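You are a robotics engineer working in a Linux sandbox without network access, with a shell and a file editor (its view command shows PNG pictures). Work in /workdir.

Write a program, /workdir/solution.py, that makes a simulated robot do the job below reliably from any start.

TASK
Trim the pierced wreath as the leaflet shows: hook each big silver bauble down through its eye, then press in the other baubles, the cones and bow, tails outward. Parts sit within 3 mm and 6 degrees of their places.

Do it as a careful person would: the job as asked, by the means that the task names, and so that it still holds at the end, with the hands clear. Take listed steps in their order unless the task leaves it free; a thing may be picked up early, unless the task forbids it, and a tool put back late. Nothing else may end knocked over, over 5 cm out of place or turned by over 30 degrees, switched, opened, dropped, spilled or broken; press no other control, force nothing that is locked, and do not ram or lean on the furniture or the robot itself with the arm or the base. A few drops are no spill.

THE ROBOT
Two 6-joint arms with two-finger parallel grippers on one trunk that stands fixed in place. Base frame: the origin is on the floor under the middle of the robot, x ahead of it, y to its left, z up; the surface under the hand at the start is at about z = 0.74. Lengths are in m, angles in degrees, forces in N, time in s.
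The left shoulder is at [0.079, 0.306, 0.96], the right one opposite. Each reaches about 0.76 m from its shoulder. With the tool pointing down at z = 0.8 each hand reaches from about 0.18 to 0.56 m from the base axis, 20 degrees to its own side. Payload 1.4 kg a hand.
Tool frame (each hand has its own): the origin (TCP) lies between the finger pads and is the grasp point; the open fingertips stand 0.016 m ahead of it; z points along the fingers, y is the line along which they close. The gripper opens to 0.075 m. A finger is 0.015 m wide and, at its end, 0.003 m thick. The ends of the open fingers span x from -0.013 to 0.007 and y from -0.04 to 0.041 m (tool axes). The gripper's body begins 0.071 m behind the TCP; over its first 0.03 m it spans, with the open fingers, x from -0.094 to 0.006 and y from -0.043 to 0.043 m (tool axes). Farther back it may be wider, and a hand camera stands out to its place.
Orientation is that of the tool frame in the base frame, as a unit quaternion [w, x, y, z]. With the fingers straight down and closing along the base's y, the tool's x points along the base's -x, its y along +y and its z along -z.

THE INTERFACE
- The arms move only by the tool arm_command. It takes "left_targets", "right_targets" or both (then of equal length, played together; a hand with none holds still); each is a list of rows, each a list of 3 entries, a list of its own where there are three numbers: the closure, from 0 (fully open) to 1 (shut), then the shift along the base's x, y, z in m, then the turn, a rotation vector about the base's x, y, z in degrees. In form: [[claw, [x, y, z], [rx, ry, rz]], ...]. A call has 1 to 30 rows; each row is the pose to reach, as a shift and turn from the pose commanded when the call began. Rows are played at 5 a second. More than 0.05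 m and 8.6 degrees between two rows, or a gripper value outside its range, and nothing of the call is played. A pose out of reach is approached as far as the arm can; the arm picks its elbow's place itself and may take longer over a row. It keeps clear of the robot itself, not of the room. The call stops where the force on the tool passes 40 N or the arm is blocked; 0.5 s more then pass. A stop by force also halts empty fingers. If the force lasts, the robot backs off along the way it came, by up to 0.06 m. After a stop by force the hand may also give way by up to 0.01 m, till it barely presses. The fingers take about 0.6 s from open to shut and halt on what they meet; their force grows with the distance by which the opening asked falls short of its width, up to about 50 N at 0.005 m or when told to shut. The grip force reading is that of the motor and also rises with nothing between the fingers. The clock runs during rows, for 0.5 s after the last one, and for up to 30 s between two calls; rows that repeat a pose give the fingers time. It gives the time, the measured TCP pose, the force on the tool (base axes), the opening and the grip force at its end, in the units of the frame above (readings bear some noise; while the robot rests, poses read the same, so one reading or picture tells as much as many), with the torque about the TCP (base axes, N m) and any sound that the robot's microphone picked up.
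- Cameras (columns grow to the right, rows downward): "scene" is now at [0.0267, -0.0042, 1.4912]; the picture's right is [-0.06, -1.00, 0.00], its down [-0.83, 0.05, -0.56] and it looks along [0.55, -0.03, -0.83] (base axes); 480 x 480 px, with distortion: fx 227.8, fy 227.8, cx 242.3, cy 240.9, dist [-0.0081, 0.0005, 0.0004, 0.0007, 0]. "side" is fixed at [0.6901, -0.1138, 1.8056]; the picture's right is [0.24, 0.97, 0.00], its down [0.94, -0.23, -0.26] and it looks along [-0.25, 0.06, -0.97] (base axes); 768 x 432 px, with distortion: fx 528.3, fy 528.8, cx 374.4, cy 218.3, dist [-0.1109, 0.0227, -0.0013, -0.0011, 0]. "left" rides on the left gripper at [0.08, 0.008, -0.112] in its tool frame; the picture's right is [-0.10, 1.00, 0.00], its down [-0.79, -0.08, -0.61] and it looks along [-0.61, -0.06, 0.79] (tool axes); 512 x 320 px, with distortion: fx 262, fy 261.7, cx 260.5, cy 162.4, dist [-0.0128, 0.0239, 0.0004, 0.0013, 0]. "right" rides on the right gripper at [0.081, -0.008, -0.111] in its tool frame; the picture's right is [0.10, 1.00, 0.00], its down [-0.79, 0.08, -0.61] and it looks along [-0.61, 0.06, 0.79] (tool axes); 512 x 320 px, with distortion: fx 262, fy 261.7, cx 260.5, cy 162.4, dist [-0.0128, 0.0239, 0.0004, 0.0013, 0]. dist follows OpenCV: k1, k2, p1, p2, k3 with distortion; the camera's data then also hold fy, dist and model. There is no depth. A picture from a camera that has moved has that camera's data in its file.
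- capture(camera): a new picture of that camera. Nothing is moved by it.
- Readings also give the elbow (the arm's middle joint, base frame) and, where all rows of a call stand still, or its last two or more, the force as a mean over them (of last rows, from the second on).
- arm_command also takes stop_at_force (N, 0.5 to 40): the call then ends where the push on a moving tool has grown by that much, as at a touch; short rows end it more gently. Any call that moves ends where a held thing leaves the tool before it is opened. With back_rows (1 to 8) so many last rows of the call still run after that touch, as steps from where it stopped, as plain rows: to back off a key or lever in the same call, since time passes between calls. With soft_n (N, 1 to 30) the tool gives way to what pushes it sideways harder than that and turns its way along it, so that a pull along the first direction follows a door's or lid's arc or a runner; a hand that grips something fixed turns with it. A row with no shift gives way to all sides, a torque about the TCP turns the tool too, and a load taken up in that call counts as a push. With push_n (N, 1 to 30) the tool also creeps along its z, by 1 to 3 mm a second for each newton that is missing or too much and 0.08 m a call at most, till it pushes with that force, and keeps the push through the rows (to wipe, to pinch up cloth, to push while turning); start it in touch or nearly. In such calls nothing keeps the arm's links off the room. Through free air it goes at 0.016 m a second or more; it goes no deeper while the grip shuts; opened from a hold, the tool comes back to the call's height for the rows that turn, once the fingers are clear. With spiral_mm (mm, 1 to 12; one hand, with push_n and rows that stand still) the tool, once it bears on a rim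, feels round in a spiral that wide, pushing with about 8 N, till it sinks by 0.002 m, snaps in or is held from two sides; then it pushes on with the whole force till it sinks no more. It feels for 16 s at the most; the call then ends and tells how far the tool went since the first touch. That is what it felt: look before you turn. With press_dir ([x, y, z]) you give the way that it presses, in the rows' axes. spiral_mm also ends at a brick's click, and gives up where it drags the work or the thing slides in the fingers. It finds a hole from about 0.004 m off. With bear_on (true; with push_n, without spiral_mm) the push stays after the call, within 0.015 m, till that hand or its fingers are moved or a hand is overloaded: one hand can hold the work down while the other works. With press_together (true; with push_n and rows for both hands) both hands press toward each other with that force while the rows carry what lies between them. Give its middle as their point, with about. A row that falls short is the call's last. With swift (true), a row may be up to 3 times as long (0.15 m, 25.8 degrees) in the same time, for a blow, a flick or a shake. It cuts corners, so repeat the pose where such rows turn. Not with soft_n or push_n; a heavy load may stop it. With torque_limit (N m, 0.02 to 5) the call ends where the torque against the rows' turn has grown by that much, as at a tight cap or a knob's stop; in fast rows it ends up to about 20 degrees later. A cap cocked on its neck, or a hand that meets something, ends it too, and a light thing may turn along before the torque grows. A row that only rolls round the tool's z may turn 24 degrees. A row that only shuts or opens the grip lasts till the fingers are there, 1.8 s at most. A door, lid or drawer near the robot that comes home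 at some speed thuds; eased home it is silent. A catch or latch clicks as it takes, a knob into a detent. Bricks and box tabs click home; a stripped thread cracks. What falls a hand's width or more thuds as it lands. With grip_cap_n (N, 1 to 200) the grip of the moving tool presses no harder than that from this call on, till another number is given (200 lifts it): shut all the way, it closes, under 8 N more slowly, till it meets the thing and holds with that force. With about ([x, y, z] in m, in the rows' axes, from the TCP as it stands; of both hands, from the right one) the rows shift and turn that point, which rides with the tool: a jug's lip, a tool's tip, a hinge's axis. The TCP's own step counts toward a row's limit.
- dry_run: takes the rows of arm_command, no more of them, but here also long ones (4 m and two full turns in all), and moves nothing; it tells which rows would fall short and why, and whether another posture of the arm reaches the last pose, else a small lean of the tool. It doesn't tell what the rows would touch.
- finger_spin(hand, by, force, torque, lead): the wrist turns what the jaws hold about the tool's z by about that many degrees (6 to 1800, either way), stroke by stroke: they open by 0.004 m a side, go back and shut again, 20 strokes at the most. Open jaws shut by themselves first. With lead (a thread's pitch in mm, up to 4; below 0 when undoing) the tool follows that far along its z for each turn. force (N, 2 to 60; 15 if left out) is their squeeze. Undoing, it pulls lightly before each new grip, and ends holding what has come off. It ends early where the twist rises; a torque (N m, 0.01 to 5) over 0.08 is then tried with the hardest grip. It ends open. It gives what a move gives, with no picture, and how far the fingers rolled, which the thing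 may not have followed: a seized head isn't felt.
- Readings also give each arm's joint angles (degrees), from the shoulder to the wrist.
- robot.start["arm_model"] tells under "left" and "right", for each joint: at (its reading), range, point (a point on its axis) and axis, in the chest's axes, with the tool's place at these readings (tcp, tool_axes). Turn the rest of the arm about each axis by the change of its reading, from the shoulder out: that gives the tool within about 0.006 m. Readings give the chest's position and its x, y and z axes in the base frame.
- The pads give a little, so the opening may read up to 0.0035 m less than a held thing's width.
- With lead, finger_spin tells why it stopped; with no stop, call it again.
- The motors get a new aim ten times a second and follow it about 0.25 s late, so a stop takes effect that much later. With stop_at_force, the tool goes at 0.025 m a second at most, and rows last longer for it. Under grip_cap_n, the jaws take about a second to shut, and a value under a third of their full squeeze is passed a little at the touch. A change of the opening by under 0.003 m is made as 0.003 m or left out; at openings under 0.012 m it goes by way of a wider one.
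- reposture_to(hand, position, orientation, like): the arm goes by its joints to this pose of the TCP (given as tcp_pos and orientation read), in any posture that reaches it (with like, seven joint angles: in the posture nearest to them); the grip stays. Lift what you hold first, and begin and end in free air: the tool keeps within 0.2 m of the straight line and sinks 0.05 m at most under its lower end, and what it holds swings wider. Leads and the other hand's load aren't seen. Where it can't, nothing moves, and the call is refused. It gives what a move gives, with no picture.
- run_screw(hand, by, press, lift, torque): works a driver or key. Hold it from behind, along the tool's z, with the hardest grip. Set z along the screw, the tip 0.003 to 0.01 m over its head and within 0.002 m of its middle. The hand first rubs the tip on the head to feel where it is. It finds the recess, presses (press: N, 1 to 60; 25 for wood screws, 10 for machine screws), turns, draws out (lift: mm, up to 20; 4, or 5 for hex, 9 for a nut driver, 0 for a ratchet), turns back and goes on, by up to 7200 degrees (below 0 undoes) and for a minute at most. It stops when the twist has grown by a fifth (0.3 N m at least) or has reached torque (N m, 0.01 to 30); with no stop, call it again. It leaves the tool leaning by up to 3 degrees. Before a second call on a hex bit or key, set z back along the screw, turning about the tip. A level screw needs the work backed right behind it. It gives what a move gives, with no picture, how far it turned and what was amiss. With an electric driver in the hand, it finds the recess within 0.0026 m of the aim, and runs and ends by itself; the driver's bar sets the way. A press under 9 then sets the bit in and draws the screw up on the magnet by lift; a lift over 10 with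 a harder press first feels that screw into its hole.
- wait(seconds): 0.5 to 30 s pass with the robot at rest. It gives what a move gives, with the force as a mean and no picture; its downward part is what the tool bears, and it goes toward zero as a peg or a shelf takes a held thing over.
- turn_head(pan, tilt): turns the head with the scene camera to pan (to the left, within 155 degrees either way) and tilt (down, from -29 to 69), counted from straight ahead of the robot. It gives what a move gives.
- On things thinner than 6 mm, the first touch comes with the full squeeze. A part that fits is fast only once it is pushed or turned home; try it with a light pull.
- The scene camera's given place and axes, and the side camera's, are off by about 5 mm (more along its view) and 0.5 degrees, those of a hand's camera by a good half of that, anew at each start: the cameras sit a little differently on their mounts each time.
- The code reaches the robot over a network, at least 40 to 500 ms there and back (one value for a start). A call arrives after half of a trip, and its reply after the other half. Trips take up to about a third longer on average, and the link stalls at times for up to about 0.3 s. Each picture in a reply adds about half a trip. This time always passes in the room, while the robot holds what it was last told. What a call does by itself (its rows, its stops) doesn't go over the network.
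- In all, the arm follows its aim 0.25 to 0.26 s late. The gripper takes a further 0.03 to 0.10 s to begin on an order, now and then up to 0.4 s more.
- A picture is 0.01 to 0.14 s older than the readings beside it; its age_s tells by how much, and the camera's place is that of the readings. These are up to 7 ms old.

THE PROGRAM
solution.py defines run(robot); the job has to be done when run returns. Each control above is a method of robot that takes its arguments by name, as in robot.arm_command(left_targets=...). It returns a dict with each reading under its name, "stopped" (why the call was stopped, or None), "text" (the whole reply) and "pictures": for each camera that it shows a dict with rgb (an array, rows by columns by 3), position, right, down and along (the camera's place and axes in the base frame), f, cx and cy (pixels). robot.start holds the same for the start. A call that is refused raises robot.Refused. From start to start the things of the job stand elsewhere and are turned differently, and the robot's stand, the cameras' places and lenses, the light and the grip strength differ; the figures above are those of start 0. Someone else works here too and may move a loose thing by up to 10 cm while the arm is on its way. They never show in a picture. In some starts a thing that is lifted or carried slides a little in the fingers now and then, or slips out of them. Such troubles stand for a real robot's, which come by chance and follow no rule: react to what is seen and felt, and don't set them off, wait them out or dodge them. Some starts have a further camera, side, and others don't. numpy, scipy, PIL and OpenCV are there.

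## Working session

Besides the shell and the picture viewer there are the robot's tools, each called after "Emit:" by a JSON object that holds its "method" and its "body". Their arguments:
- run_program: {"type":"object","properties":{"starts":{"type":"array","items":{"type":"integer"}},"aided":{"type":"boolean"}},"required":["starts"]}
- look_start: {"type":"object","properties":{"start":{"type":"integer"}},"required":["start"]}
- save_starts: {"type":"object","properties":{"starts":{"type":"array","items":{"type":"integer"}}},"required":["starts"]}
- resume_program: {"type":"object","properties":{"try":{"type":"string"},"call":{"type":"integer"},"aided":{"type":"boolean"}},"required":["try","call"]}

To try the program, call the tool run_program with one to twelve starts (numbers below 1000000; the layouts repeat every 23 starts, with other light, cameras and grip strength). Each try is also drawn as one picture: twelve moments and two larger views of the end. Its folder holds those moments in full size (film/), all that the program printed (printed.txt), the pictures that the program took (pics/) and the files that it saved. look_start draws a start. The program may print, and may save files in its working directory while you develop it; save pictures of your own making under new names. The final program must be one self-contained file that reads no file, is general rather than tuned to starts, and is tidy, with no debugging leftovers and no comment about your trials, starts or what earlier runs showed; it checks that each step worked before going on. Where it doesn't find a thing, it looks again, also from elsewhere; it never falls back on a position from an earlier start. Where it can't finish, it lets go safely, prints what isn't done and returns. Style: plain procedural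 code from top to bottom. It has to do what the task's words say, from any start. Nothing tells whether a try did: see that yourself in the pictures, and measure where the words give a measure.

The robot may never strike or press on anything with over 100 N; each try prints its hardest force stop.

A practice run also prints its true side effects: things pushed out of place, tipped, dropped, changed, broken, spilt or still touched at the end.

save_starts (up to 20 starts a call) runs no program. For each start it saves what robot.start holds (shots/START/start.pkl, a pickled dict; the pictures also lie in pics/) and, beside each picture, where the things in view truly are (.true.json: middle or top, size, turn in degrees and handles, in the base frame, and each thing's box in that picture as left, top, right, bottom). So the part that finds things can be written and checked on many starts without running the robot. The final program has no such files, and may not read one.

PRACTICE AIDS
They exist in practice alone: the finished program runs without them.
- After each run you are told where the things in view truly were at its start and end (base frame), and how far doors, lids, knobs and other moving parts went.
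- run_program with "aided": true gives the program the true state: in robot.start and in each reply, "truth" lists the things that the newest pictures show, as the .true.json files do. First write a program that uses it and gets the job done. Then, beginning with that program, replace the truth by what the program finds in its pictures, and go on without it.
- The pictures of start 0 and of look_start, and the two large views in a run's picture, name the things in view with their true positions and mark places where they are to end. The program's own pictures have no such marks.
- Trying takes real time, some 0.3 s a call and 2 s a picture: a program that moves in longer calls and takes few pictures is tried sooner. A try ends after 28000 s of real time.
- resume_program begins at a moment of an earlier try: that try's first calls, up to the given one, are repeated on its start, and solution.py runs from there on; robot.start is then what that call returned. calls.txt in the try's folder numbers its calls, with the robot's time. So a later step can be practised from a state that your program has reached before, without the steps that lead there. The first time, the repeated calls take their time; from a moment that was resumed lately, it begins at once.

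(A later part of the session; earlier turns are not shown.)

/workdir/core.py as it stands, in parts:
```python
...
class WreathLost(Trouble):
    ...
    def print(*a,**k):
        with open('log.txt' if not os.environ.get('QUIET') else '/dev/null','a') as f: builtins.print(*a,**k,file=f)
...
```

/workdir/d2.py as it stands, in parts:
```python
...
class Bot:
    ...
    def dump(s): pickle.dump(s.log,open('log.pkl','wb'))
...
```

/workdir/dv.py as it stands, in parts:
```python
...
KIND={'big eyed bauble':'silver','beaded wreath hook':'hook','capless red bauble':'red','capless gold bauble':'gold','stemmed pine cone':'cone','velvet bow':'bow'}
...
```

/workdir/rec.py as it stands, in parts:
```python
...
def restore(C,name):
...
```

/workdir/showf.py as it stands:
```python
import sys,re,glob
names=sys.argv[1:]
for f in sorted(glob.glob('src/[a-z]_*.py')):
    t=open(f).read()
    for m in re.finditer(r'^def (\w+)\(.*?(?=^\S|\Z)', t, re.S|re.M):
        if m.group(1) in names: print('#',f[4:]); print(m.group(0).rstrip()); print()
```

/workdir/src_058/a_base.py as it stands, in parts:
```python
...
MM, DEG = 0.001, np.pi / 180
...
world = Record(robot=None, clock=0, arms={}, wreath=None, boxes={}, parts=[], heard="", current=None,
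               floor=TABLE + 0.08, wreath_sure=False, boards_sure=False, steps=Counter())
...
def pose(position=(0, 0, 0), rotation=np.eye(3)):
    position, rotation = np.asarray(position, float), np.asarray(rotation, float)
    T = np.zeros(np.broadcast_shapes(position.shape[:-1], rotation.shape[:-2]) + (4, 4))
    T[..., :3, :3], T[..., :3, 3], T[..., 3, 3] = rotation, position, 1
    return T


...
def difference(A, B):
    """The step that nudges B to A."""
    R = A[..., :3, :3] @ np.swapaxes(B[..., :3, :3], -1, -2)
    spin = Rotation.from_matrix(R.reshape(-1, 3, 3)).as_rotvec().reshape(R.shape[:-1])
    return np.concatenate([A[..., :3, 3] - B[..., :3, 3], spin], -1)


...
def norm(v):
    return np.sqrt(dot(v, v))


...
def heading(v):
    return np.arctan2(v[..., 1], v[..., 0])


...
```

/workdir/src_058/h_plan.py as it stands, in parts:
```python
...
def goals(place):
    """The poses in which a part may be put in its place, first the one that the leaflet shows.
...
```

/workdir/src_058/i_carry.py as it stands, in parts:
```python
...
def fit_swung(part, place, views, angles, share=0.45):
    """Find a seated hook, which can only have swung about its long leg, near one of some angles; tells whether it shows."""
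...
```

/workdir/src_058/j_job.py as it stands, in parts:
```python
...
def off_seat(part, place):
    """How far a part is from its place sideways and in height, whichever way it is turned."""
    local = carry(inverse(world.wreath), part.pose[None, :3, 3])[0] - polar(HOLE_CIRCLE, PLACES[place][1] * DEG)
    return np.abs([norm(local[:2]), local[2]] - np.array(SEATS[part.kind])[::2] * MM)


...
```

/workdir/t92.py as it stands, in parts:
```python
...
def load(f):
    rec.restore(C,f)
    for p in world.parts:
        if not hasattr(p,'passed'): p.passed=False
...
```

```bash
cd /workdir && awk '/^STEP place [68] /{p=1} /^STEP place/&&!/^STEP place [68] /{p=0} p' runs/058_start103/log.txt | cut -c1-150 | grep -v "^   *\(ready\|through\|above\|sunk\|bears\|register\|candidate\)" | sed 's/  */ /g' | head -90
```

```text
STEP place 6 n 844 t 2048
 examine red [ 761.32 -251.43 759.02] z [0.81 0.09 0.58] [92. 30.] [130. 51.] proof 28 
 off [ 153.99 -191.2 -28.52 -5.93 54.44 -0. ] False False
 plan cost 0.00 edges 96463 legs []
 no plan at start 0 at goal 6192
 plan cost 0.00 edges 94046 legs []
 no plan at start 0 at goal 6567
 strokes right 643 589 24 best 0.087
 stroke right gain 0.087 0.087 tilt 62 [-24.52 17.28 0. ] to [-18.6 13.11 -0. -18.63 13.12 -0. -18.58 13.09 -0. ] grip cost 4.0 [4. 4
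 before the grip [-1.78 -0.93 -0.08 -0.02 -0.33 0.07] [58. 22.] [73. 30.]
 at grip [-0.62 -0.6 -1.27 0.01 0.02 -0.19] t=2077 n=855 tool [ 791.1 -267.14 783.79] F [-16.8 0.9 4.6] gap 14.5 ['snap']
 raked [-5.11 1.01 -9.83] t=2082 n=857 tool [ 770.92 -251.42 792.12] F [12.4 0.2 -3.5] gap 14.4 ['snap']
STEP place 6 n 860 t 2087
 examine red [ 787.81 -225.3 759.59] z [ 0.17 0.13 -0.98] [59. 24.] [64. 25.] proof 50 
 off [ 180.48 -165.07 -28.52 -100.11 134.72 -0. ] False False
 plan cost 0.00 edges 76768 legs []
 no plan at start 0 at goal 6462
 plan cost 0.00 edges 74115 legs []
 no plan at start 0 at goal 6306
 strokes right 581 71 0 best -0.037
there is no way to bring the red part to its place
STEP place 6 n 865 t 2103
 examine red [ 788.29 -224.98 759.91] z [ 0.16 0.1 -0.98] [98. 11.] [104. 11.] proof 16 
 off [ 180.96 -164.74 -28.52 -87.41 144.61 -0. ] False False
 plan cost 0.00 edges 75374 legs []
 no plan at start 0 at goal 6403
 plan cost 0.00 edges 83575 legs []
 no plan at start 0 at goal 6341
 strokes right 546 50 0 best -0.039
there is no way to bring the red part to its place
STEP place 6 n 871 t 2122
 examine red [ 788.79 -224.35 759.44] z [ 0.17 0.1 -0.98] [101. 11.] [105. 11.] proof 16 
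 off [ 181.46 -164.11 -28.52 -86.17 145.17 -0. ] False False
 plan cost 0.00 edges 79384 legs []
 no plan at start 0 at goal 6390
 plan cost 0.00 edges 77594 legs []
 no plan at start 0 at goal 6608
 strokes right 534 50 0 best -0.040
there is no way to bring the red part to its place
STEP place 6 n 877 t 2139
 examine red [ 787.89 -224.85 761.24] z [ 0.14 0.04 -0.99] [63. 11.] [111. 22.] proof 5 
 examine red [ 788.3 -224.78 760.68] z [ 0.14 0.04 -0.99] [98. 14.] [149. 30.] proof 8 
 examine red [ 788.74 -224.45 760.15] z [ 0.14 0.01 -0.99] [146. 14.] [202. 28.] proof 10 
 examine red [ 788.48 -223.99 760.8 ] z [ 0.18 0.09 -0.98] [178. 24.] [211. 29.] proof 46 
 off [ 181.14 -163.75 -28.52 -72.84 151.79 -0. ] False False
 plan cost 0.00 edges 73974 legs []
 no plan at start 0 at goal 6539
 plan cost 0.00 edges 77161 legs []
 no plan at start 0 at goal 6226
 strokes right 469 52 0 best -0.038
there is no way to bring the red part to its place
STEP place 6 n 891 t 2183
 examine red [ 788.51 -224.76 760.41] z [ 0.18 0.12 -0.98] [81. 17.] [95. 17.] proof 34 
 off [ 181.18 -164.52 -28.52 -91.2 140.52 -0. ] False False
 plan cost 0.00 edges 74043 legs []
 no plan at start 0 at goal 6283
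 plan cost 0.00 edges 78710 legs []
 no plan at start 0 at goal 6626
 strokes right 541 49 0 best -0.039
there is no way to bring the red part to its place
STEP place 6 n 897 t 2200
 examine red [ 374.21 -252.83 786.61] z [-0.1 0.07 0.99] [71. 0.] [153. 0.] proof 0 
 examine red [ 375.32 -254.1 787.26] z [-0.09 0.08 0.99] [135. 0.] [233. 0.] proof 0 
 off [-232.01 -193.86 -2.26 0. -0. 0. ] False False
 plan cost 2.22 edges 9952 legs [('R', 41, 32, 1.1), ('put', 0, 32, 1.1)]
 before the grip [ 0.33 0.25 -0.03 0.01 -0.01 0.05] [62. 0.] [73. 0.]
 at grip [ 0.19 -0.44 0.33 -0.4 -0.06 -0.05] t=2227 n=909 tool [ 371.06 -256.29 795.18] F [-3.2 1.5 3.2] gap 49.4 ['snap']
 closed on 40.6 t=2229 n=910 tool [ 371.72 -256.31 795.35] F [-3.1 0.6 2.1] gap 40.4 ['snap']
 in hand [-0.08 0.07 -0.26 -1.24 -0.23 -1.71] [63. 38.] [81. 38.] proof 74 doubt [0.39 0.52] 
 press 8 t=2271 n=930 tool [605.09 -64.43 795.87] F [5.1 1.7 7.8] gap 40.4 []
 press 14 t=2274 n=931 tool [604.64 -64.43 794.78] F [5.5 2.5 8.8] gap 40.4 ['snap']
 left at [-0.2 1.13 -0.63 0.24 0.55 -0.19]
STEP place 8 n 987 t 2389
 examine red [ 789.55 -223.12 757.82] z [ 0.15 0.1 -0.98] [58. 31.] [87. 32.] proof 65 
 off [ 369.87 -285.18 -31.7 -89.45 144.04 -0. ] False False
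 plan cost 0.00 edges 100379 legs []
 no plan at start 0 at goal 18476
 plan cost 0.00 edges 98328 legs []
 no plan at start 0 at goal 18936
there is no way to bring the red part to its place
STEP place 8 n 994 t 2415
 examine red [ 791.04 -225.15 757.87] z [ 0.19 0.11 -0.98] [67. 28.] [89. 28.] proof 60 
 off [ 371.36 -287.21 -31.64 -83.6 145.35 -0. ] False False
 plan cost 0.00 edges 98060 legs []
 no plan at start 0 at goal 18709
 plan cost 0.00 edges 102087 legs []
 no plan at start 0 at goal 19053
there is no way to bring the red part to its place
STEP place 8 n 1000 t 2433
 examine red [ 789.12 -224.71 760.77] z [ 0.18 0.11 -0.98] [86. 27.] [95. 30.] proof 52 
```

```bash
cd /workdir && for s in 99 100 102 104; do echo "=== $s"; awk '/^STEP place [345] /{p=1} /^STEP place/&&!/^STEP place [345] /{p=0} p' runs/058_start$s/log.txt | grep "STEP place 5\|swung\|swing\|late\|^[a-z]" | sed 's/  */ /g' | awk '/swung/{print "   sw",$0; next} /late/{print "     ",$1,$2; next} {print}' | sed -E 's/sw +swung \[ ?[^ ]+ +[^ ]+ +[^ ]+ +[^ ]+ +[^ ]+ +/sw [/' | cut -c1-110 | tail -62; done; python3 showf.py look_closely register
```

```text
=== 99
   sw [-0.52] [112. 20. 18.] [158. 21. 18.] sd 0.9 
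   sw [-1.95] [111. 11. 18.] [135. 14. 19.] sd 0.9 
STEP place 5 n 467 t 1134
STEP place 5 n 501 t 1213
the right arm does not reach
STEP place 5 n 509 t 1240
STEP place 5 n 517 t 1266
STEP place 5 n 544 t 1338
STEP place 5 n 580 t 1425
STEP place 5 n 616 t 1505
   sw [74.92] [104. 9. 13.] [145. 16. 26.] sd 1.2 
 swing by -75 of -75 right 0 cost 1.2 lean 33 [0.67 1.14]
   sw [70.14] [15. 7. 0.] [24. 7. 0.] sd 4.7 
      late 0.9
   sw [62.24] [15. 5. 0.] [21. 7. 0.] sd 4.6 
      late 2.0
   sw [40.97] [11. 2. 0.] [23. 6. 0.] sd 4.8 
      late 2.0
   sw [24.21] [14. 2. 1.] [25. 6. 1.] sd 2.4 
      late -0.6
   sw [17.69] [9. 1. 2.] [22. 6. 2.] sd 2.1 
      late -0.6
   sw [6.89] [6. 3. 1.] [20. 6. 1.] sd 2.2 
      late -0.6
   sw [7.14] [3. 4. 1.] [18. 6. 1.] sd 2.2 
      late -0.6
STEP place 5 n 667 t 1610
   sw [8.15] [69. 7. 10.] [128. 15. 12.] sd 1.3 
 swing by -8 of -8 right 0 cost 0.7 lean 24 [0.62 0.48]
   sw [13.87] [6. 4. 0.] [24. 4. 0.] sd 2.8 
      late 0.0
   sw [13.43] [7. 2. 0.] [24. 4. 0.] sd 2.8 
      late 0.0
STEP place 5 n 689 t 1664
   sw [7.71] [78. 11. 7.] [138. 19. 11.] sd 1.1 
 swing by -8 of -8 right 0 cost 0.7 lean 27 [ 0.88 -0.19]
   sw [9.38] [9. 4. 0.] [25. 5. 0.] sd 2.8 
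      late 0.0
   sw [12.03] [10. 4. 0.] [23. 4. 0.] sd 2.3 
      late 3.1
   sw [7.74] [4. 2. 0.] [18. 5. 0.] sd 4.6 
      late 3.1
   sw [6.44] [5. 3. 0.] [18. 4. 0.] sd 3.3 
      late 3.1
STEP place 5 n 719 t 1734
   sw [4.3 ] [104. 14. 7.] [152. 21. 9.] sd 1.1 
 swing by -4 of -4 right 0 cost 0.7 lean 24 [ 0.46 -0.57]
   sw [5.55] [10. 2. 0.] [25. 6. 0.] sd 3.1 
      late 0.0
STEP place 5 n 744 t 1795
   sw [-2.15] [98. 9. 11.] [136. 21. 13.] sd 1.2 
   sw [1.6 ] [70. 11. 11.] [136. 12. 17.] sd 1.2 
   sw [-1.86] [66. 4. 1.] [134. 14. 11.] sd 1.5 
   sw [-0.32] [79. 16. 3.] [183. 21. 18.] sd 1.3 
STEP place 5 n 1411 t 3386
   sw [4.49] [104. 10. 11.] [128. 21. 12.] sd 1.0 
=== 100
   sw [0.19] [97. 14. 8.] [145. 20. 9.] sd 0.9 
   sw [-0.04] [121. 13. 18.] [152. 15. 18.] sd 0.9 
STEP place 5 n 620 t 1631
STEP place 5 n 653 t 1706
the hook part was not gripped as planned
STEP place 5 n 679 t 1772
STEP place 5 n 715 t 1857
STEP place 5 n 750 t 1943
   sw [75.19] [118. 7. 20.] [132. 9. 26.] sd 1.0 
 swing by -75 of -75 left 0.034 cost 0.8 lean 34 [0.17 0.66]
   sw [58.53] [24. 6. 1.] [29. 7. 1.] sd 3.0 
      late -1.9
   sw [47.18] [27. 6. 0.] [35. 7. 0.] sd 2.7 
      late -1.5
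   sw [15.73] [31. 7. 0.] [38. 7. 0.] sd 1.6 
      late -2.0
   sw [12.57] [27. 7. 0.] [33. 7. 0.] sd 2.0 
      late 0.4
   sw [8.24] [25. 7. 0.] [33. 7. 0.] sd 2.0 
      late 0.7
   sw [-9.55] [20. 4. 0.] [34. 7. 0.] sd 2.0 
      late -2.0
STEP place 5 n 793 t 2049
   sw [-0.47] [127. 21. 10.] [142. 21. 10.] sd 1.0 
   sw [1.26] [70. 9. 11.] [142. 14. 18.] sd 0.9 
   sw [9.55] [38. 13. 10.] [113. 20. 18.] sd 2.2 
   sw [10.04] [62. 16. 10.] [148. 25. 18.] sd 1.5 
   sw [25.63] [21. 11. 1.] [110. 20. 1.] sd 2.0 
   sw [7.37] [41. 17. 7.] [148. 26. 13.] sd 1.4 
   sw [7.16] [66. 20. 14.] [143. 26. 20.] sd 1.3 
 swing by -7 of -7 left 0 cost 0.4 lean 11 [0.71 2.87]
   sw [0.21] [13. 0. 0.] [26. 0. 0.] sd 2.8 
      late -1.4
   sw [-1.23] [85. 12. 8.] [139. 21. 10.] sd 1.1 
STEP place 5 n 1604 t 4152
   sw [0.35] [86. 17. 10.] [136. 21. 18.] sd 1.1 
=== 102
   sw [-0.28] [134. 17. 16.] [149. 21. 18.] sd 1.0 
   sw [-0.19] [105. 10. 16.] [153. 14. 18.] sd 1.1 
STEP place 5 n 652 t 1512
STEP place 5 n 703 t 1627
STEP place 5 n 746 t 1720
   sw [44.22] [120. 10. 18.] [152. 14. 18.] sd 0.9 
 swing by -44 of -44 right 0 cost 0.8 lean 25 [0.95 2.58]
   sw [36.45] [16. 5. 1.] [23. 7. 1.] sd 2.6 
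      late 1.0
   sw [28.13] [16. 6. 1.] [23. 6. 1.] sd 2.4 
      late 1.8
   sw [10.04] [14. 4. 2.] [23. 5. 2.] sd 1.9 
      late 1.7
   sw [4.92] [7. 3. 2.] [23. 6. 2.] sd 2.0 
      late 1.7
   sw [-0.82] [11. 3. 2.] [24. 6. 2.] sd 1.8 
      late 1.0
STEP place 5 n 789 t 1800
   sw [-2.8 ] [83. 16. 2.] [130. 21. 10.] sd 1.3 
   sw [0.39] [62. 9. 15.] [146. 14. 18.] sd 1.2 
   sw [0.21] [76. 9. 15.] [135. 12. 18.] sd 0.9 
STEP place 5 n 1379 t 3081
   sw [0.98] [99. 15. 8.] [135. 21. 9.] sd 1.2 
=== 104
   sw [0.49] [94. 20. 9.] [137. 20. 9.] sd 1.1 
   sw [-1.78] [108. 10. 10.] [142. 14. 10.] sd 0.9 
STEP place 5 n 496 t 1160
STEP place 5 n 536 t 1248
STEP place 5 n 568 t 1323
STEP place 5 n 603 t 1415
   sw [45.28] [120. 18. 9.] [145. 19. 18.] sd 0.9 
 swing by -45 of -45 left 0 cost 0.7 lean 10 [0.47 2.68]
   sw [39.47] [17. 7. 0.] [23. 7. 0.] sd 3.3 
      late 0.9
   sw [10.28] [17. 5. 0.] [26. 7. 0.] sd 2.3 
      late -1.9
   sw [6.41] [21. 7. 0.] [28. 7. 0.] sd 2.3 
      late -1.3
   sw [8.93] [17. 7. 0.] [24. 7. 0.] sd 2.7 
      late 0.1
   sw [7.83] [18. 4. 0.] [23. 7. 0.] sd 2.7 
      late 0.8
   sw [6.83] [19. 7. 0.] [24. 7. 0.] sd 2.8 
      late 1.9
   sw [5.06] [16. 6. 0.] [23. 7. 0.] sd 2.9 
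      late 1.9
   sw [-4.12] [10. 6. 0.] [21. 7. 0.] sd 3.4 
the fingertip has lost the hook
STEP place 5 n 651 t 1499
   sw [-2.07] [123. 20. 10.] [142. 21. 11.] sd 0.8 
   sw [-0.97] [77. 13. 14.] [131. 14. 18.] sd 1.1 
   sw [0.96] [53. 16. 13.] [132. 21. 21.] sd 1.2 
STEP place 5 n 1162 t 2670
   sw [1.44] [63. 15. 0.] [108. 20. 9.] sd 1.5 
# b_wreath.py
def register(view):
    """Set a view's pose right by the wreath, if it shows enough of that; gives the correction that this takes."""
    fit = fit_wreath(view, inverse(world.wreath) @ view.pose, (5, 3, 2, 2), (0.4 * MM, 0.06 * DEG))
    correction = world.wreath @ fit.camera @ inverse(view.pose)
    print("  register", view.arm.name, fit.shares, fit.counts, difference(inverse(correction) @ world.wreath, world.wreath) * np.repeat([1e3, 1 / DEG], 3))  #D
    if ((fit.shares < [0.4, 0.22]) & (fit.counts > 50)).any() and not world.wreath_sure:
        raise WreathLost("the wreath is not where it was")
    view.registered = (fit.shares > [0.55, 0.38]).all()
    view.slack = 1 if view.registered else 3
    view.pose = world.wreath @ fit.camera if view.registered else view.pose
    return correction if view.registered else np.eye(4)

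# f_find.py
def look_closely(part):
    """A picture of a part from near by, and from a new side from which its stem, legs or eye show well."""
    shape, choices = part.shape, []
    marks = carry(part.pose, np.vstack([np.linspace(shape.root, shape.marks[0], 4), shape.marks[1:]])) + 2 * MM * UP
    points = np.vstack([marks, part.pose[:3, 3] + 0.004 * UP])
    centre = (points[-1] + marks.mean(0)) / 2
    own, others = placed(part.pose, shape.spheres[shape.spheres[:, 3] > 0.01]), part_spheres(part)
    for arm in world.arms.values():
        q, cameras = standpoints(arm, centre, 0.12 + 2 * shape.core, 0.4, 55 * DEG)
        eyes = cameras[:, :3, 3]
        shown = (sample(arm.view.free, project(arm.view, points, cameras)) > 0.99) * (0.6 + 0.4 * plain_behind(eyes, points))
        shown[:, :-1] *= np.array([in_sight(mark, eyes, own) for mark in marks]).T
        merit = -norm(eyes - centre) / 0.05 - 1.5 * is_parked(arm)
        if part.views:
            earlier = unit(np.array([view.pose[:3, 3] for view in part.views]) - centre)
            merit += 4 * np.minimum(norm(unit(eyes - centre)[:, None] - earlier).min(1), 0.6)
        best = safe_ones(arm, q, merit + 7 * shown.mean(1), 100)
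        shown = [(shown[i] * unhidden(eyes[i], points, others)).mean() for i in best]
        if len(best):
            choices.append((arm, q[best], merit[best] + 7 * np.array(shown)))
    for arm, q, merit in sorted(choices, key=lambda choice: -choice[2].max()):
        try:
            make_way(arm, q[merit.argmax()])
            part.views = part.views[-3:] + [look_from_best(arm, q, merit)]
        except Trouble as trouble:
            print(trouble)
            continue
        if is_on_wreath(part.pose):
            register(part.views[-1])
        return
    raise Trouble(f"the {part.kind} part cannot be looked at")
```

```bash
cd /workdir; awk '/^STEP place 5 n 1713/{p=1} p' runs/058_start103/log.txt | grep "STEP\|register\|swung\|before" | sed 's/  */ /g' | cut -c1-110; ls runs/058_start103/m_17*hook* runs/058_start101/m_16[5-9]*hook*; python3 showf.py fit_part
```

```text
STEP place 5 n 1713 t 4340
 register left [0.4 0.08] [57 9] [ 0.67 0.35 -0.17 0.02 -0.04 0.02]
STEP place 5 n 1719 t 4355
 register left [0. 0.] [0. 0.] [-0. -0. -0. -0. -0. 0.]
 register left [0.8 0.75] [73 24] [-1.87 -0.32 0.02 -0. 0.09 -0.06]
 register left [0. 0.] [0. 0.] [-0. -0. -0. 0. -0. -0.]
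 swung [-0.67 0.43 0.13 -0.2 0.1 6.16] [69. 11. 7.] [126. 14. 12.] sd 1.3 
STEP place 5 n 1727 t 4378
 register left [0. 0.] [0. 0.] [-0. -0. -0. -0. -0. 0.]
 register left [0. 0.] [0. 0.] [-0. 0. -0. 0. 0. 0.]
 register left [0. 0.] [0. 0.] [-0. -0. -0. -0. -0. -0.]
 swung [-0.8 1.21 -0.2 -1.22 -0.49 7.6 ] [53. 14. 2.] [130. 16. 9.] sd 1.4 
 register left [0. 0.] [0. 0.] [-0. 0. -0. 0. 0. 0.]
 swung [-0.7 1.13 -0.2 -1.08 -0.44 6.67] [62. 20. 2.] [164. 22. 10.] sd 1.3 
 register right [0. 0.] [0. 0.] [-0. 0. -0. 0. -0. -0.]
 before the grip [ 0.32 -0.48 0.03 -0.01 0. 0.03] [2. 3. 0.] [41. 6. 1.]
 register right [0.37 0. ] [47 20] [-0.11 0.05 -0.2 0. 0.01 0. ]
 swung [ 0.2 -0.21 0.01 -0.1 -0.04 -2.04] [0. 4. 3.] [19. 5. 4.] sd 1.5 
 register right [0.3 0. ] [48 21] [-0.21 0.08 -0.41 0. 0.02 0. ]
 swung [ 0.51 -0.65 0.01 -0.11 -0.04 -5.32] [0. 4. 4.] [17. 5. 4.] sd 1.4 
STEP place 5 n 1766 t 4466
 register right [0.36 0. ] [42 0] [-1.37 0.35 -0.42 0.02 0.09 0.01]
 register right [0. 0.] [0. 0.] [-0. -0. -0. 0. -0. -0.]
 register right [0. 0.] [0. 0.] [-0. 0. -0. 0. -0. 0.]
 swung [ 0.69 -0.07 -0.05 0.01 0.02 -3.92] [39. 9. 0.] [113. 20. 0.] sd 1.8 
 register right [0. 0.] [0. 0.] [-0. -0. -0. -0. -0. 0.]
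 swung [ 0.8 -0.62 -0.03 0.14 0.04 -6.79] [53. 14. 2.] [153. 26. 2.] sd 1.3 
 register right [0. 0.] [0. 0.] [-0. 0. -0. -0. -0. 0.]
 swung [ 1.28 -1.59 -0. -0.28 -0.28 -12.9 ] [60. 14. 1.] [152. 19. 1.] sd 1.3 
STEP place 5 n 1777 t 4505
 register right [0. 0.] [0. 0.] [-0. -0. -0. 0. -0. 0.]
 register right [0.66 0. ] [45 0] [-1.66 0.17 -0.1 0.01 0.11 0.01]
 register right [0.32 0. ] [41 0] [-0.04 0.01 -0.06 0. 0. 0. ]
 swung [ 0.47 0.04 -0.05 0.02 -0.07 -2.63] [53. 13. 1.] [110. 20. 1.] sd 1.5 
runs/058_start101/m_1670_seen_hook.png
runs/058_start101/m_1697_seen_hook.png
runs/058_start103/m_1705_seen_hook.png
runs/058_start103/m_1712_seen_hook.png
runs/058_start103/m_1726_seen_hook.png
runs/058_start103/m_1736_seen_hook.png
runs/058_start103/m_1776_seen_hook.png
runs/058_start103/m_1784_seen_hook.png
# e_fit.py
def fit_part(part, views, T, stiffness, reaches=(8, 5, 3, 2, 2), prior=None):
    """Refine a part's pose on its outline in the views, in each of which it may be shifted or swollen a little."""
    prior, count = T if prior is None else prior, len(part.shape.materials)
    for reach in reaches:
        matches = [edges for view in views if (edges := find_edges(part, view, T, reach))]
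        slips = np.zeros((len(matches), 3))
        for _ in range(3):
            normal, gradient, couplings = stiffness.copy(), stiffness @ difference(T, prior), []
            for edges, slip in zip(matches, slips):
                misses = edge_misses(edges, nudged(T, SMALL_STEPS))
                J = np.c_[(misses[1:] - misses[0]).T / 1e-5, edges.normals, edges.pieces < len(part.shape.solids)]
                edges.miss = misses[0] + J[:, 6:] @ slip
                weighted = J.T * edges.trust / (1 + (2.5 * edges.miss / reach) ** 2)
                H, g = weighted @ J, weighted @ misses[0]
                own = np.linalg.inv(H[6:, 6:] + np.diag((VIEW_NOISE * [edges.view.slack, edges.view.slack, 1]) ** -2))
                normal += H[:6, :6] - H[:6, 6:] @ own @ H[6:, :6]
                gradient += g[:6] - H[:6, 6:] @ own @ g[6:]
                couplings.append((own, H[6:, :6], g[6:]))
            step = -np.linalg.solve(normal, gradient)
            T, slips = nudged(T, step), [-own @ (g + H @ step) for own, H, g in couplings]
    met, expected = np.zeros((2, count))
    for edges in matches:
        edges.met = (edges.trust > 0.2) & (np.abs(edges.miss) < 1.2)
        met += np.bincount(edges.pieces, edges.met, count)
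        expected += np.bincount(edges.pieces, minlength=count)
    return Record(pose=T, covariance=np.linalg.inv(normal), met=met, expected=expected, matches=matches, slips=slips)
```

```bash
cd /workdir && python3 - <<'EOF'
import cv2,numpy as np,glob
F=['runs/058_start103/m_1726_seen_hook.png','runs/058_start103/m_1736_seen_hook.png','runs/058_start103/m_1784_seen_hook.png','runs/058_start101/m_1670_seen_hook.png','runs/058_start101/m_1697_seen_hook.png']
F+=sorted(glob.glob('runs/058_start101/m_08[67]*_seen_hook.png'))[:1]
print(F)
I=[cv2.imread(f) for f in F]; I=[np.pad(i,((0,0),(0,1040-i.shape[1]),(0,0))) for i in I]
cv2.imwrite('v/h58.png',np.vstack(I))
EOF
```

```text
['runs/058_start103/m_1726_seen_hook.png', 'runs/058_start103/m_1736_seen_hook.png', 'runs/058_start103/m_1784_seen_hook.png', 'runs/058_start101/m_1670_seen_hook.png', 'runs/058_start101/m_1697_seen_hook.png', 'runs/058_start101/m_0875_seen_hook.png']
```

View /workdir/v/h58.png

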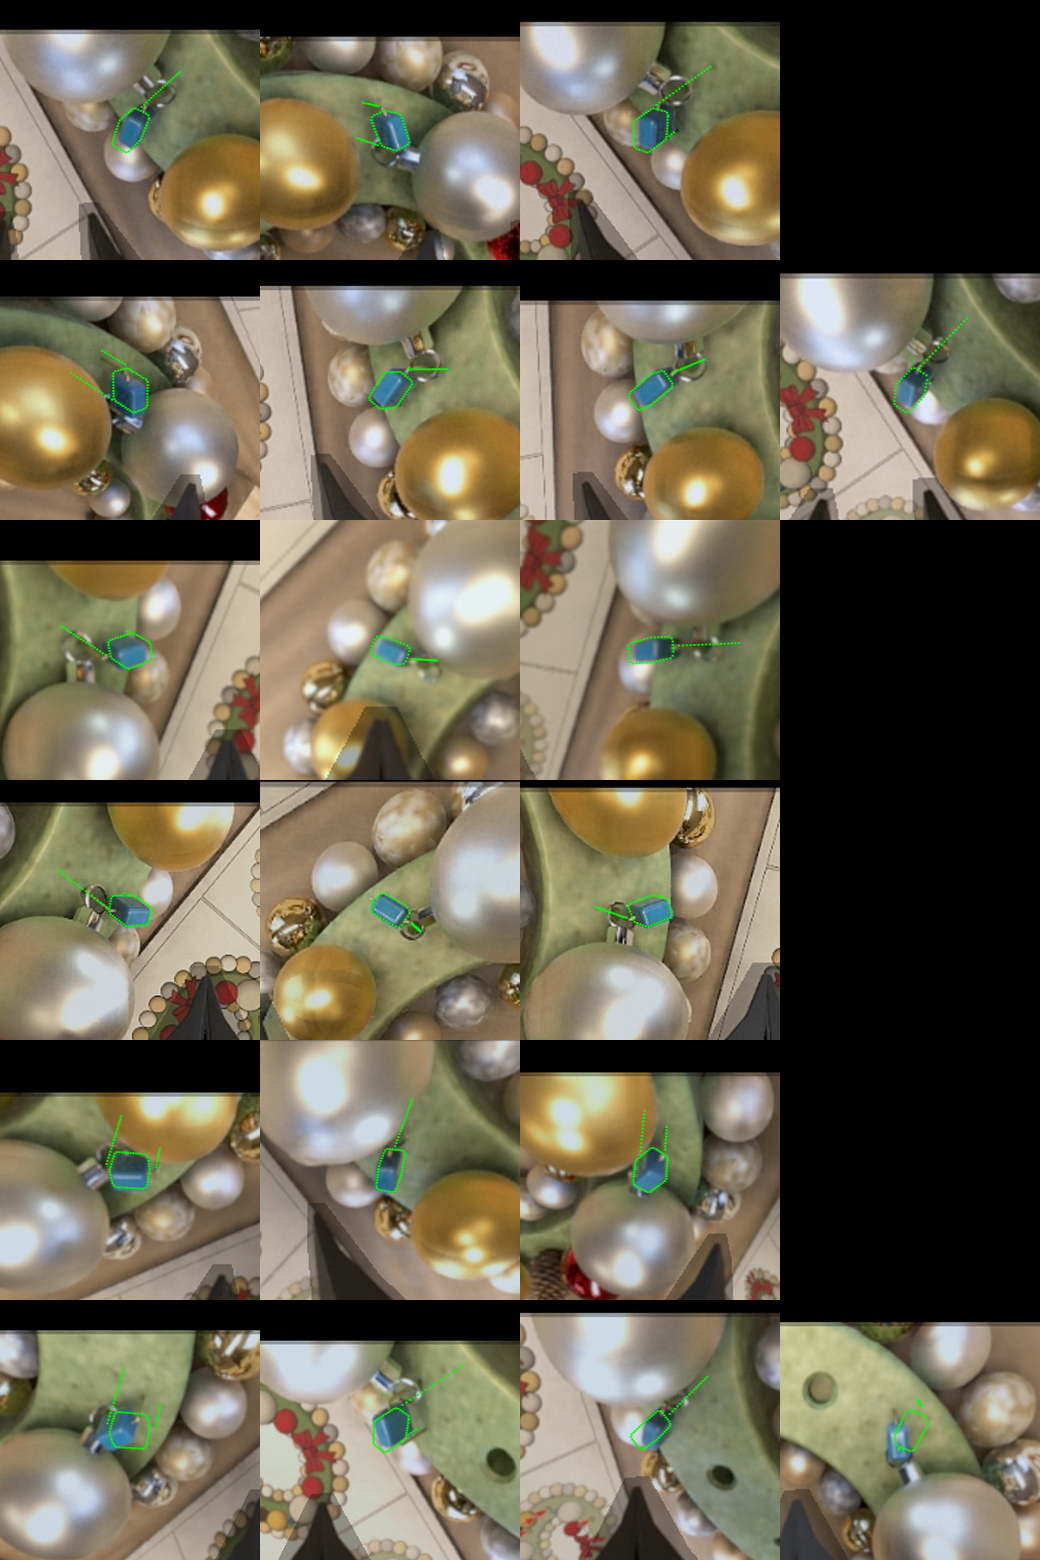

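```bash
cd /workdir && ls runs/058_start101/pics | grep png | awk -F_ '$1>0' | sort -n | wc -l; grep -n "capture" runs/058_start101/calls.txt | awk -F: '$1>=805 && $1<=862 || $1>=1672 && $1<=1690' | cut -c1-120; ls runs/058_start101/pics | grep png | sort -n | sed -n '1,3p;$p'
```

```text
350
809:809 1758.6 s capture
813:813 1765.6 s capture
821:821 1778.7 s capture
823:823 1784.1 s capture
825:825 1788.3 s capture
828:828 1802.4 s capture
837:837 1817.2 s capture
844:844 1826.5 s capture
849:849 1833.4 s capture
858:858 1845.6 s capture
1674:1674 3576.8 s capture
1683:1683 3590.1 s capture
000_left.png
000_right.png
000_scene.png
1786_left.png
```

```bash
cd /workdir && ls runs/058_start101/pics | grep png | sort -n | awk -F_ '$1>=805 && $1<=875 || $1>=1640 && $1<=1715' | tr '\n' ' '; sed -n '805,816p' runs/058_start101/calls.txt | cut -c1-200
```

```text
807_right.png 810_right.png 813_right.png 826_left.png 829_right.png 832_right.png 834_right.png 847_left.png 851_left.png 854_right.png 858_right.png 860_right.png 863_right.png 869_left.png 873_left.png 1640_right.png 1646_right.png 1648_right.png 1653_right.png 1655_right.png 1657_right.png 1660_right.png 1662_right.png 1665_right.png 1668_right.png 1671_right.png 1673_right.png 1676_right.png 1678_right.png 1680_right.png 1683_right.png 1685_right.png 1687_right.png 1690_right.png 1692_right.png 1695_right.png 1698_right.png 1700_right.png 1704_right.png 1707_right.png 1709_right.png 1711_right.png 1714_right.png 805 1752.0 s arm_command
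806 1756.6 s arm_command
807 1757.5 s arm_command
808 1758.5 s arm_command
809 1758.6 s capture
810 1760.7 s arm_command
811 1762.9 s arm_command
812 1765.5 s arm_command
813 1765.6 s capture
814 1767.3 s arm_command
815 1769.3 s arm_command
816 1771.7 s arm_command
```

```bash
cd /workdir && python3 - <<'EOF'
import glob,cv2,numpy as np,json
d='runs/058_start101'
C=[int(l.split()[0]) for l in open(d+'/calls.txt') if 'capture' in l]
P=sorted([f for f in glob.glob(d+'/pics/*.png') if '/000_' not in f],key=lambda f:int(f.split('/')[-1].split('_')[0]))
print(len(C),len(P))
m=dict(zip(C,P))
sel=[809,813,828,837,844,849,858,1674,1683]
print([m[s] for s in sel])
I=[cv2.resize(cv2.imread(m[s])[40:240,130:400],None,fx=2,fy=2,interpolation=cv2.INTER_CUBIC) for s in sel]
cv2.imwrite('v/s101.png',np.vstack([np.hstack(I[k:k+3]) for k in (0,3,6)]))
EOF
```

```text
350 350
['runs/058_start101/pics/869_left.png', 'runs/058_start101/pics/873_left.png', 'runs/058_start101/pics/888_left.png', 'runs/058_start101/pics/897_left.png', 'runs/058_start101/pics/905_left.png', 'runs/058_start101/pics/910_left.png', 'runs/058_start101/pics/919_left.png', 'runs/058_start101/pics/1747_left.png', 'runs/058_start101/pics/1756_left.png']
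```

View /workdir/v/s101.png

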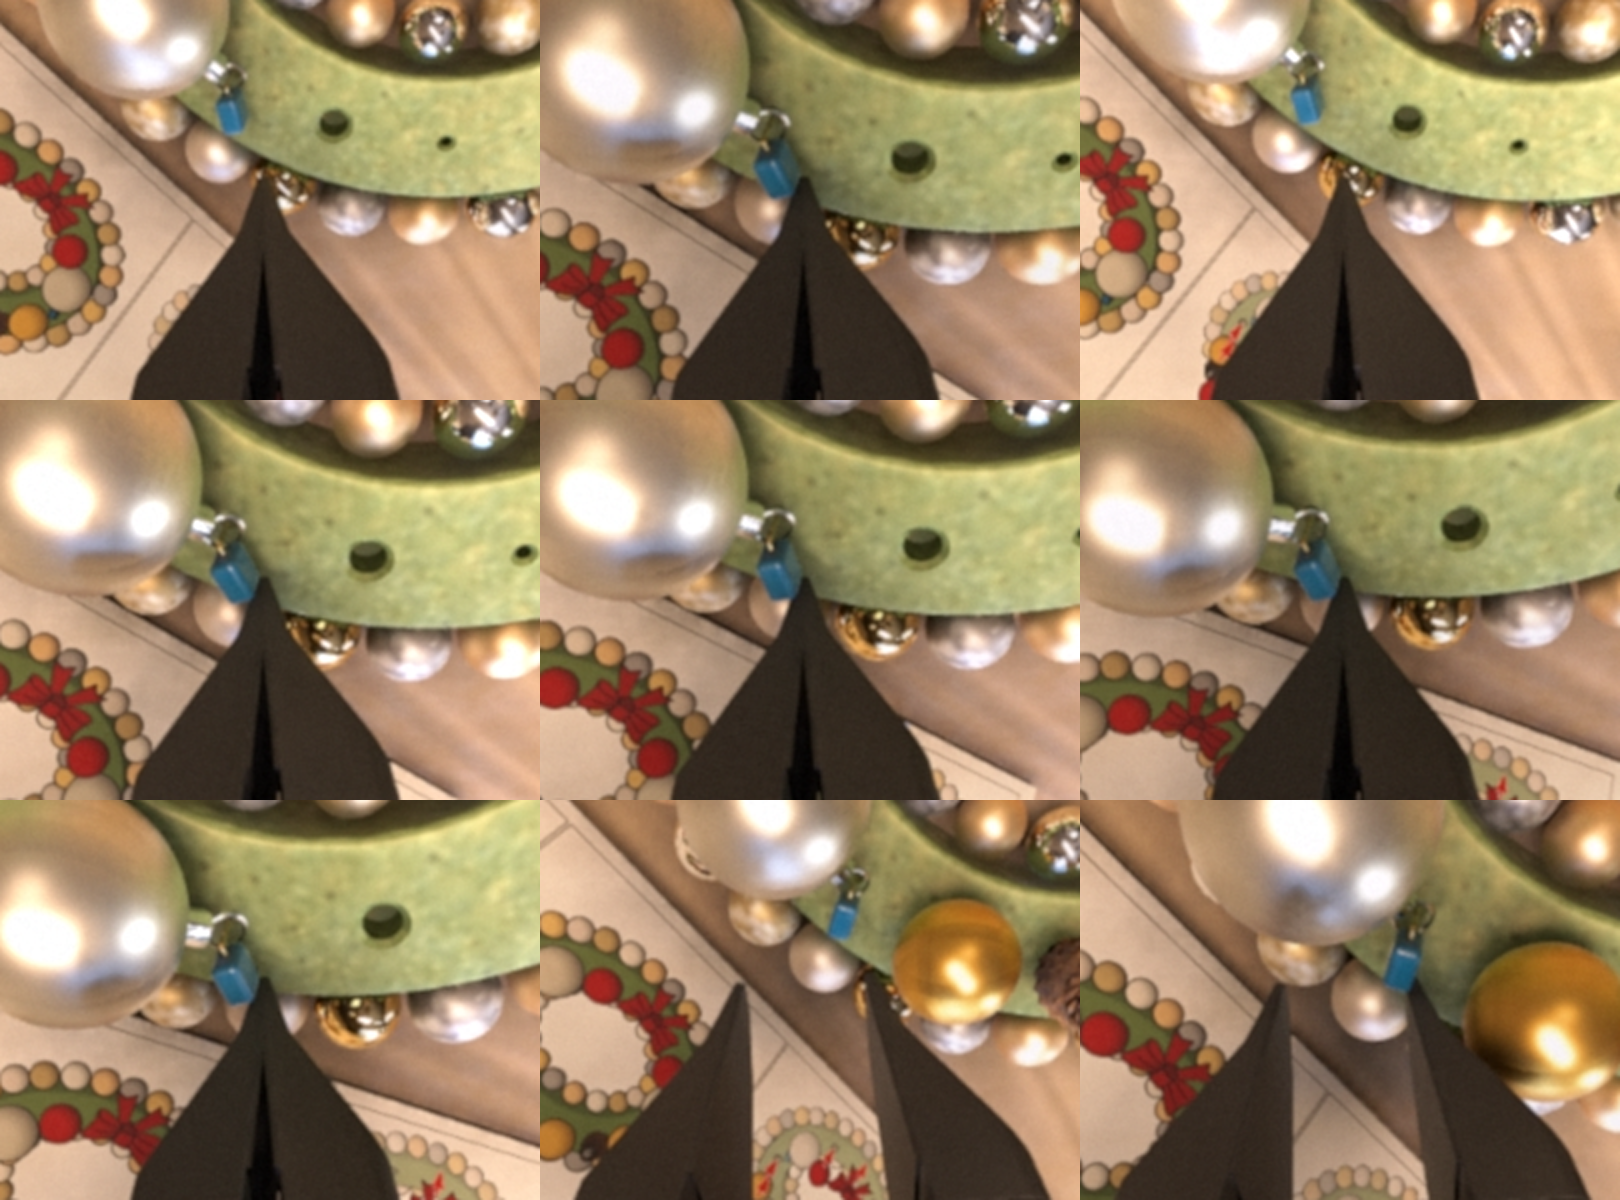

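```bash
cd /workdir; cat t93.py | head -50; ls runs/05[56]_start*/d_*_seen_hook.pkl | wc -l
```

```text
from dv import *
import sys,glob
out=[]
C.print=lambda *a: None
np.set_printoptions(precision=1,suppress=True,linewidth=200)
def truth_of(T,part,name):
    L=[t for t in T if C.KIND.get(t['name'])==part.kind]
    w=[t for t in T if 'wreath' in t['name'] and 'hook' not in t['name']]
    t=min(L,key=lambda t:norm(np.array(t['centre'])-part.pose[:3,3])); return t,(w[0]['yaw'] if w else None)
kind=sys.argv[1]
for f in sorted(glob.glob(f'runs/056_start*/d_*seen_{kind}.pkl')):
    part,T,_,truth=rec.restore(C,f)
    places=[p for p in range(6) if PLACES[p][0]==kind and C.off_seat(part,p).max()<6*MM]
    if not places or not truth: continue
    place=places[0]; t,wy=truth_of(truth,part,kind)
    wy=heading(world.wreath[:3,0])/DEG
    off=difference(part.pose,goals(place)[0])[3:]/DEG
    if kind=='hook':
        if not part.snapped: continue
        t0=time.time(); s=fit_swung(part,place,part.views,np.array([0,8,-8,16,-16,28,-28,42,-42,58,-58])*DEG)
        a=difference(part.pose,goals(place)[0])[5]/DEG; tr=(t['yaw']-wy+180)%360-180
        say(f[14:23],place,len(part.views),'run %.1f'%off[2],'now %.1f'%a,s,'true %.1f'%tr,'%.1fs'%(time.time()-t0),'<<<' if abs(a-tr)>3 else '')
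    elif norm(off)>4:
        fit,proof,lead=fit_turned(part,place,part.views)
        say(f[14:23],place,len(part.views),'run',off,'now',difference(fit.pose,goals(place)[0])[3:]/DEG,'proof %.0f lead %.0f share %.2f'%(proof,lead,share_met(fit)),'true %.0f %d'%((t['yaw']-heading(goals(place)[0][:3,0])/DEG+180)%360-180,t['tilt']))
356
```

```bash
cd /workdir && cat > t94.py <<'EOF'
from dv import *
import sys,glob,pickle
C.print=lambda *a: None
rows=[]
for f in sorted(glob.glob(f'runs/{sys.argv[1]}_start*/d_*seen_hook.pkl')):
    part,T,_,truth=rec.restore(C,f)
    places=[p for p in range(3,6) if C.off_seat(part,p).max()<6*MM]
    if not places or not truth or not part.snapped: continue
    place=places[0]
    L=[t for t in truth if C.KIND.get(t['name'])=='hook']
    if not L: continue
    t=min(L,key=lambda t:norm(np.array(t['centre'])-part.pose[:3,3]))
    if norm(np.array(t['centre'])-part.pose[:3,3])>.04: continue
    wy=heading(world.wreath[:3,0])/DEG
    w=[x for x in truth if x['name']=='pierced wreath']
    if w: wy=w[0]['yaw']
    s=fit_swung(part,place,part.views,np.array([0,8,-8,16,-16,28,-28])*DEG,0.3)
    a=difference(part.pose,goals(place)[0])[5]/DEG; tr=(t['yaw']-wy+180)%360-180
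    n=sum(v.slack==1 for v in part.views); late=sum(p.place is not None and p.place>5 for p in world.parts)>5
    rows.append((f[9:25],place,n,len(part.views),late,s,a,tr))
pickle.dump(rows,open(f'v/t94_{sys.argv[1]}.pkl','wb'))
EOF
(python3 t94.py 055 & python3 t94.py 056; wait); python3 - <<'EOF'
import pickle,numpy as np
R=pickle.load(open('/workdir/v/t94_055.pkl','rb'))+pickle.load(open('/workdir/v/t94_056.pkl','rb'))
for late in (0,1):
  for n in range(5):
    e=np.array([r[6]-r[7] for r in R if r[2]==n and r[4]==late and r[5] and abs(r[7])<30])
    if len(e): print(late,n,len(e),'mean %.1f sd %.1f'%(e.mean(),e.std()),np.round(np.sort(e),0).astype(int) if len(e)<45 else '')
print([(r[0],r[1],r[2],round(r[6]),round(r[7])) for r in R if r[4] and abs(r[7])>3.5])
EOF
```

```text
0 0 2 mean -4.6 sd 1.6 [-6 -3]
0 1 17 mean -1.2 sd 2.0 [-6 -5 -4 -2 -2 -2 -1 -1 -1 -1  0  0  1  1  1  1  1]
0 2 56 mean -0.6 sd 2.8 
0 3 34 mean -0.1 sd 0.9 [-2 -2 -1 -1 -1 -1 -1 -1 -1 -1 -1 -1 -1  0  0  0  0  0  0  0  0  0  0  0
  0  1  1  1  1  1  1  1  1  2]
0 4 7 mean 0.4 sd 0.9 [-1 -1 -1  1  1  1  2]
1 0 5 mean 1.7 sd 2.9 [-1  0  0  2  7]
1 1 6 mean 0.1 sd 0.9 [-1 -1  0  0  1  2]
1 2 7 mean 0.9 sd 0.8 [0 0 1 1 1 2 2]
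1 3 6 mean 0.7 sd 2.4 [-2 -1 -1  0  2  5]
[('start75/d_1860_s', 3, 0, -4, -4), ('start75/d_1885_s', 5, 0, -2, -4), ('start79/d_1514_s', 3, 1, 4, 4)]
```

```bash
cd /workdir && for s in 99 100 101 102 103 104; do echo "=== $s"; awk '/^STEP/{pl=$3; n=$5} /^[a-z]/{print "p" pl " n" n ": " $0}' runs/058_start$s/log.txt | awk -F': ' '{k=$2; if(k!=last){print; last=k}}' | cut -c1-100 | head -30; done; grep -n -i "stop" runs/058_start100/calls.txt | head -5
```

```text
=== 99
p5 n501: the right arm does not reach
p10 n1012: the wreath is not made out
p10 n1035: no free way for the left arm
p13 n1226: the wreath is not where it was
p13 n1243: the cone part does not go in
=== 100
p5 n653: the hook part was not gripped as planned
p12 n1187: the right arm stopped: stopped in row 6 (right hand): the held thing left the tool; the c
p12 n1213: the wreath is not where it was
p12 n1235: the right arm stopped: stopped in row 11 (right hand): the force on the tool passed its l
p12 n1268: the cone part does not show in its place
p13 n1351: the wreath is not where it was
p14 n1426: the right board was not where it had been
=== 101
p0 n170: the left board was not where it had been
p5 n600: the left hand does not get down
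p5 n732: the left arm cannot go straight on
p5 n785: the wreath is not where it was
p12 n1220: the left arm cannot go straight on
p12 n1264: the cone part does not go in
p12 n1315: the wreath is not where it was
p5 n1602: there is no room to swing the hook
=== 102
p0 n285: the wreath is not where it was
=== 103
p6 n860: there is no way to bring the red part to its place
p10 n1138: the wreath is not where it was
p14 n1464: no free way for the left arm
p8 n1470: there is no way to bring the red part to its place
p2 n1683: the wreath is not where it was
p5 n1766: there is no room to swing the hook
=== 104
p5 n603: the fingertip has lost the hook
p11 n888: the wreath is not where it was
```

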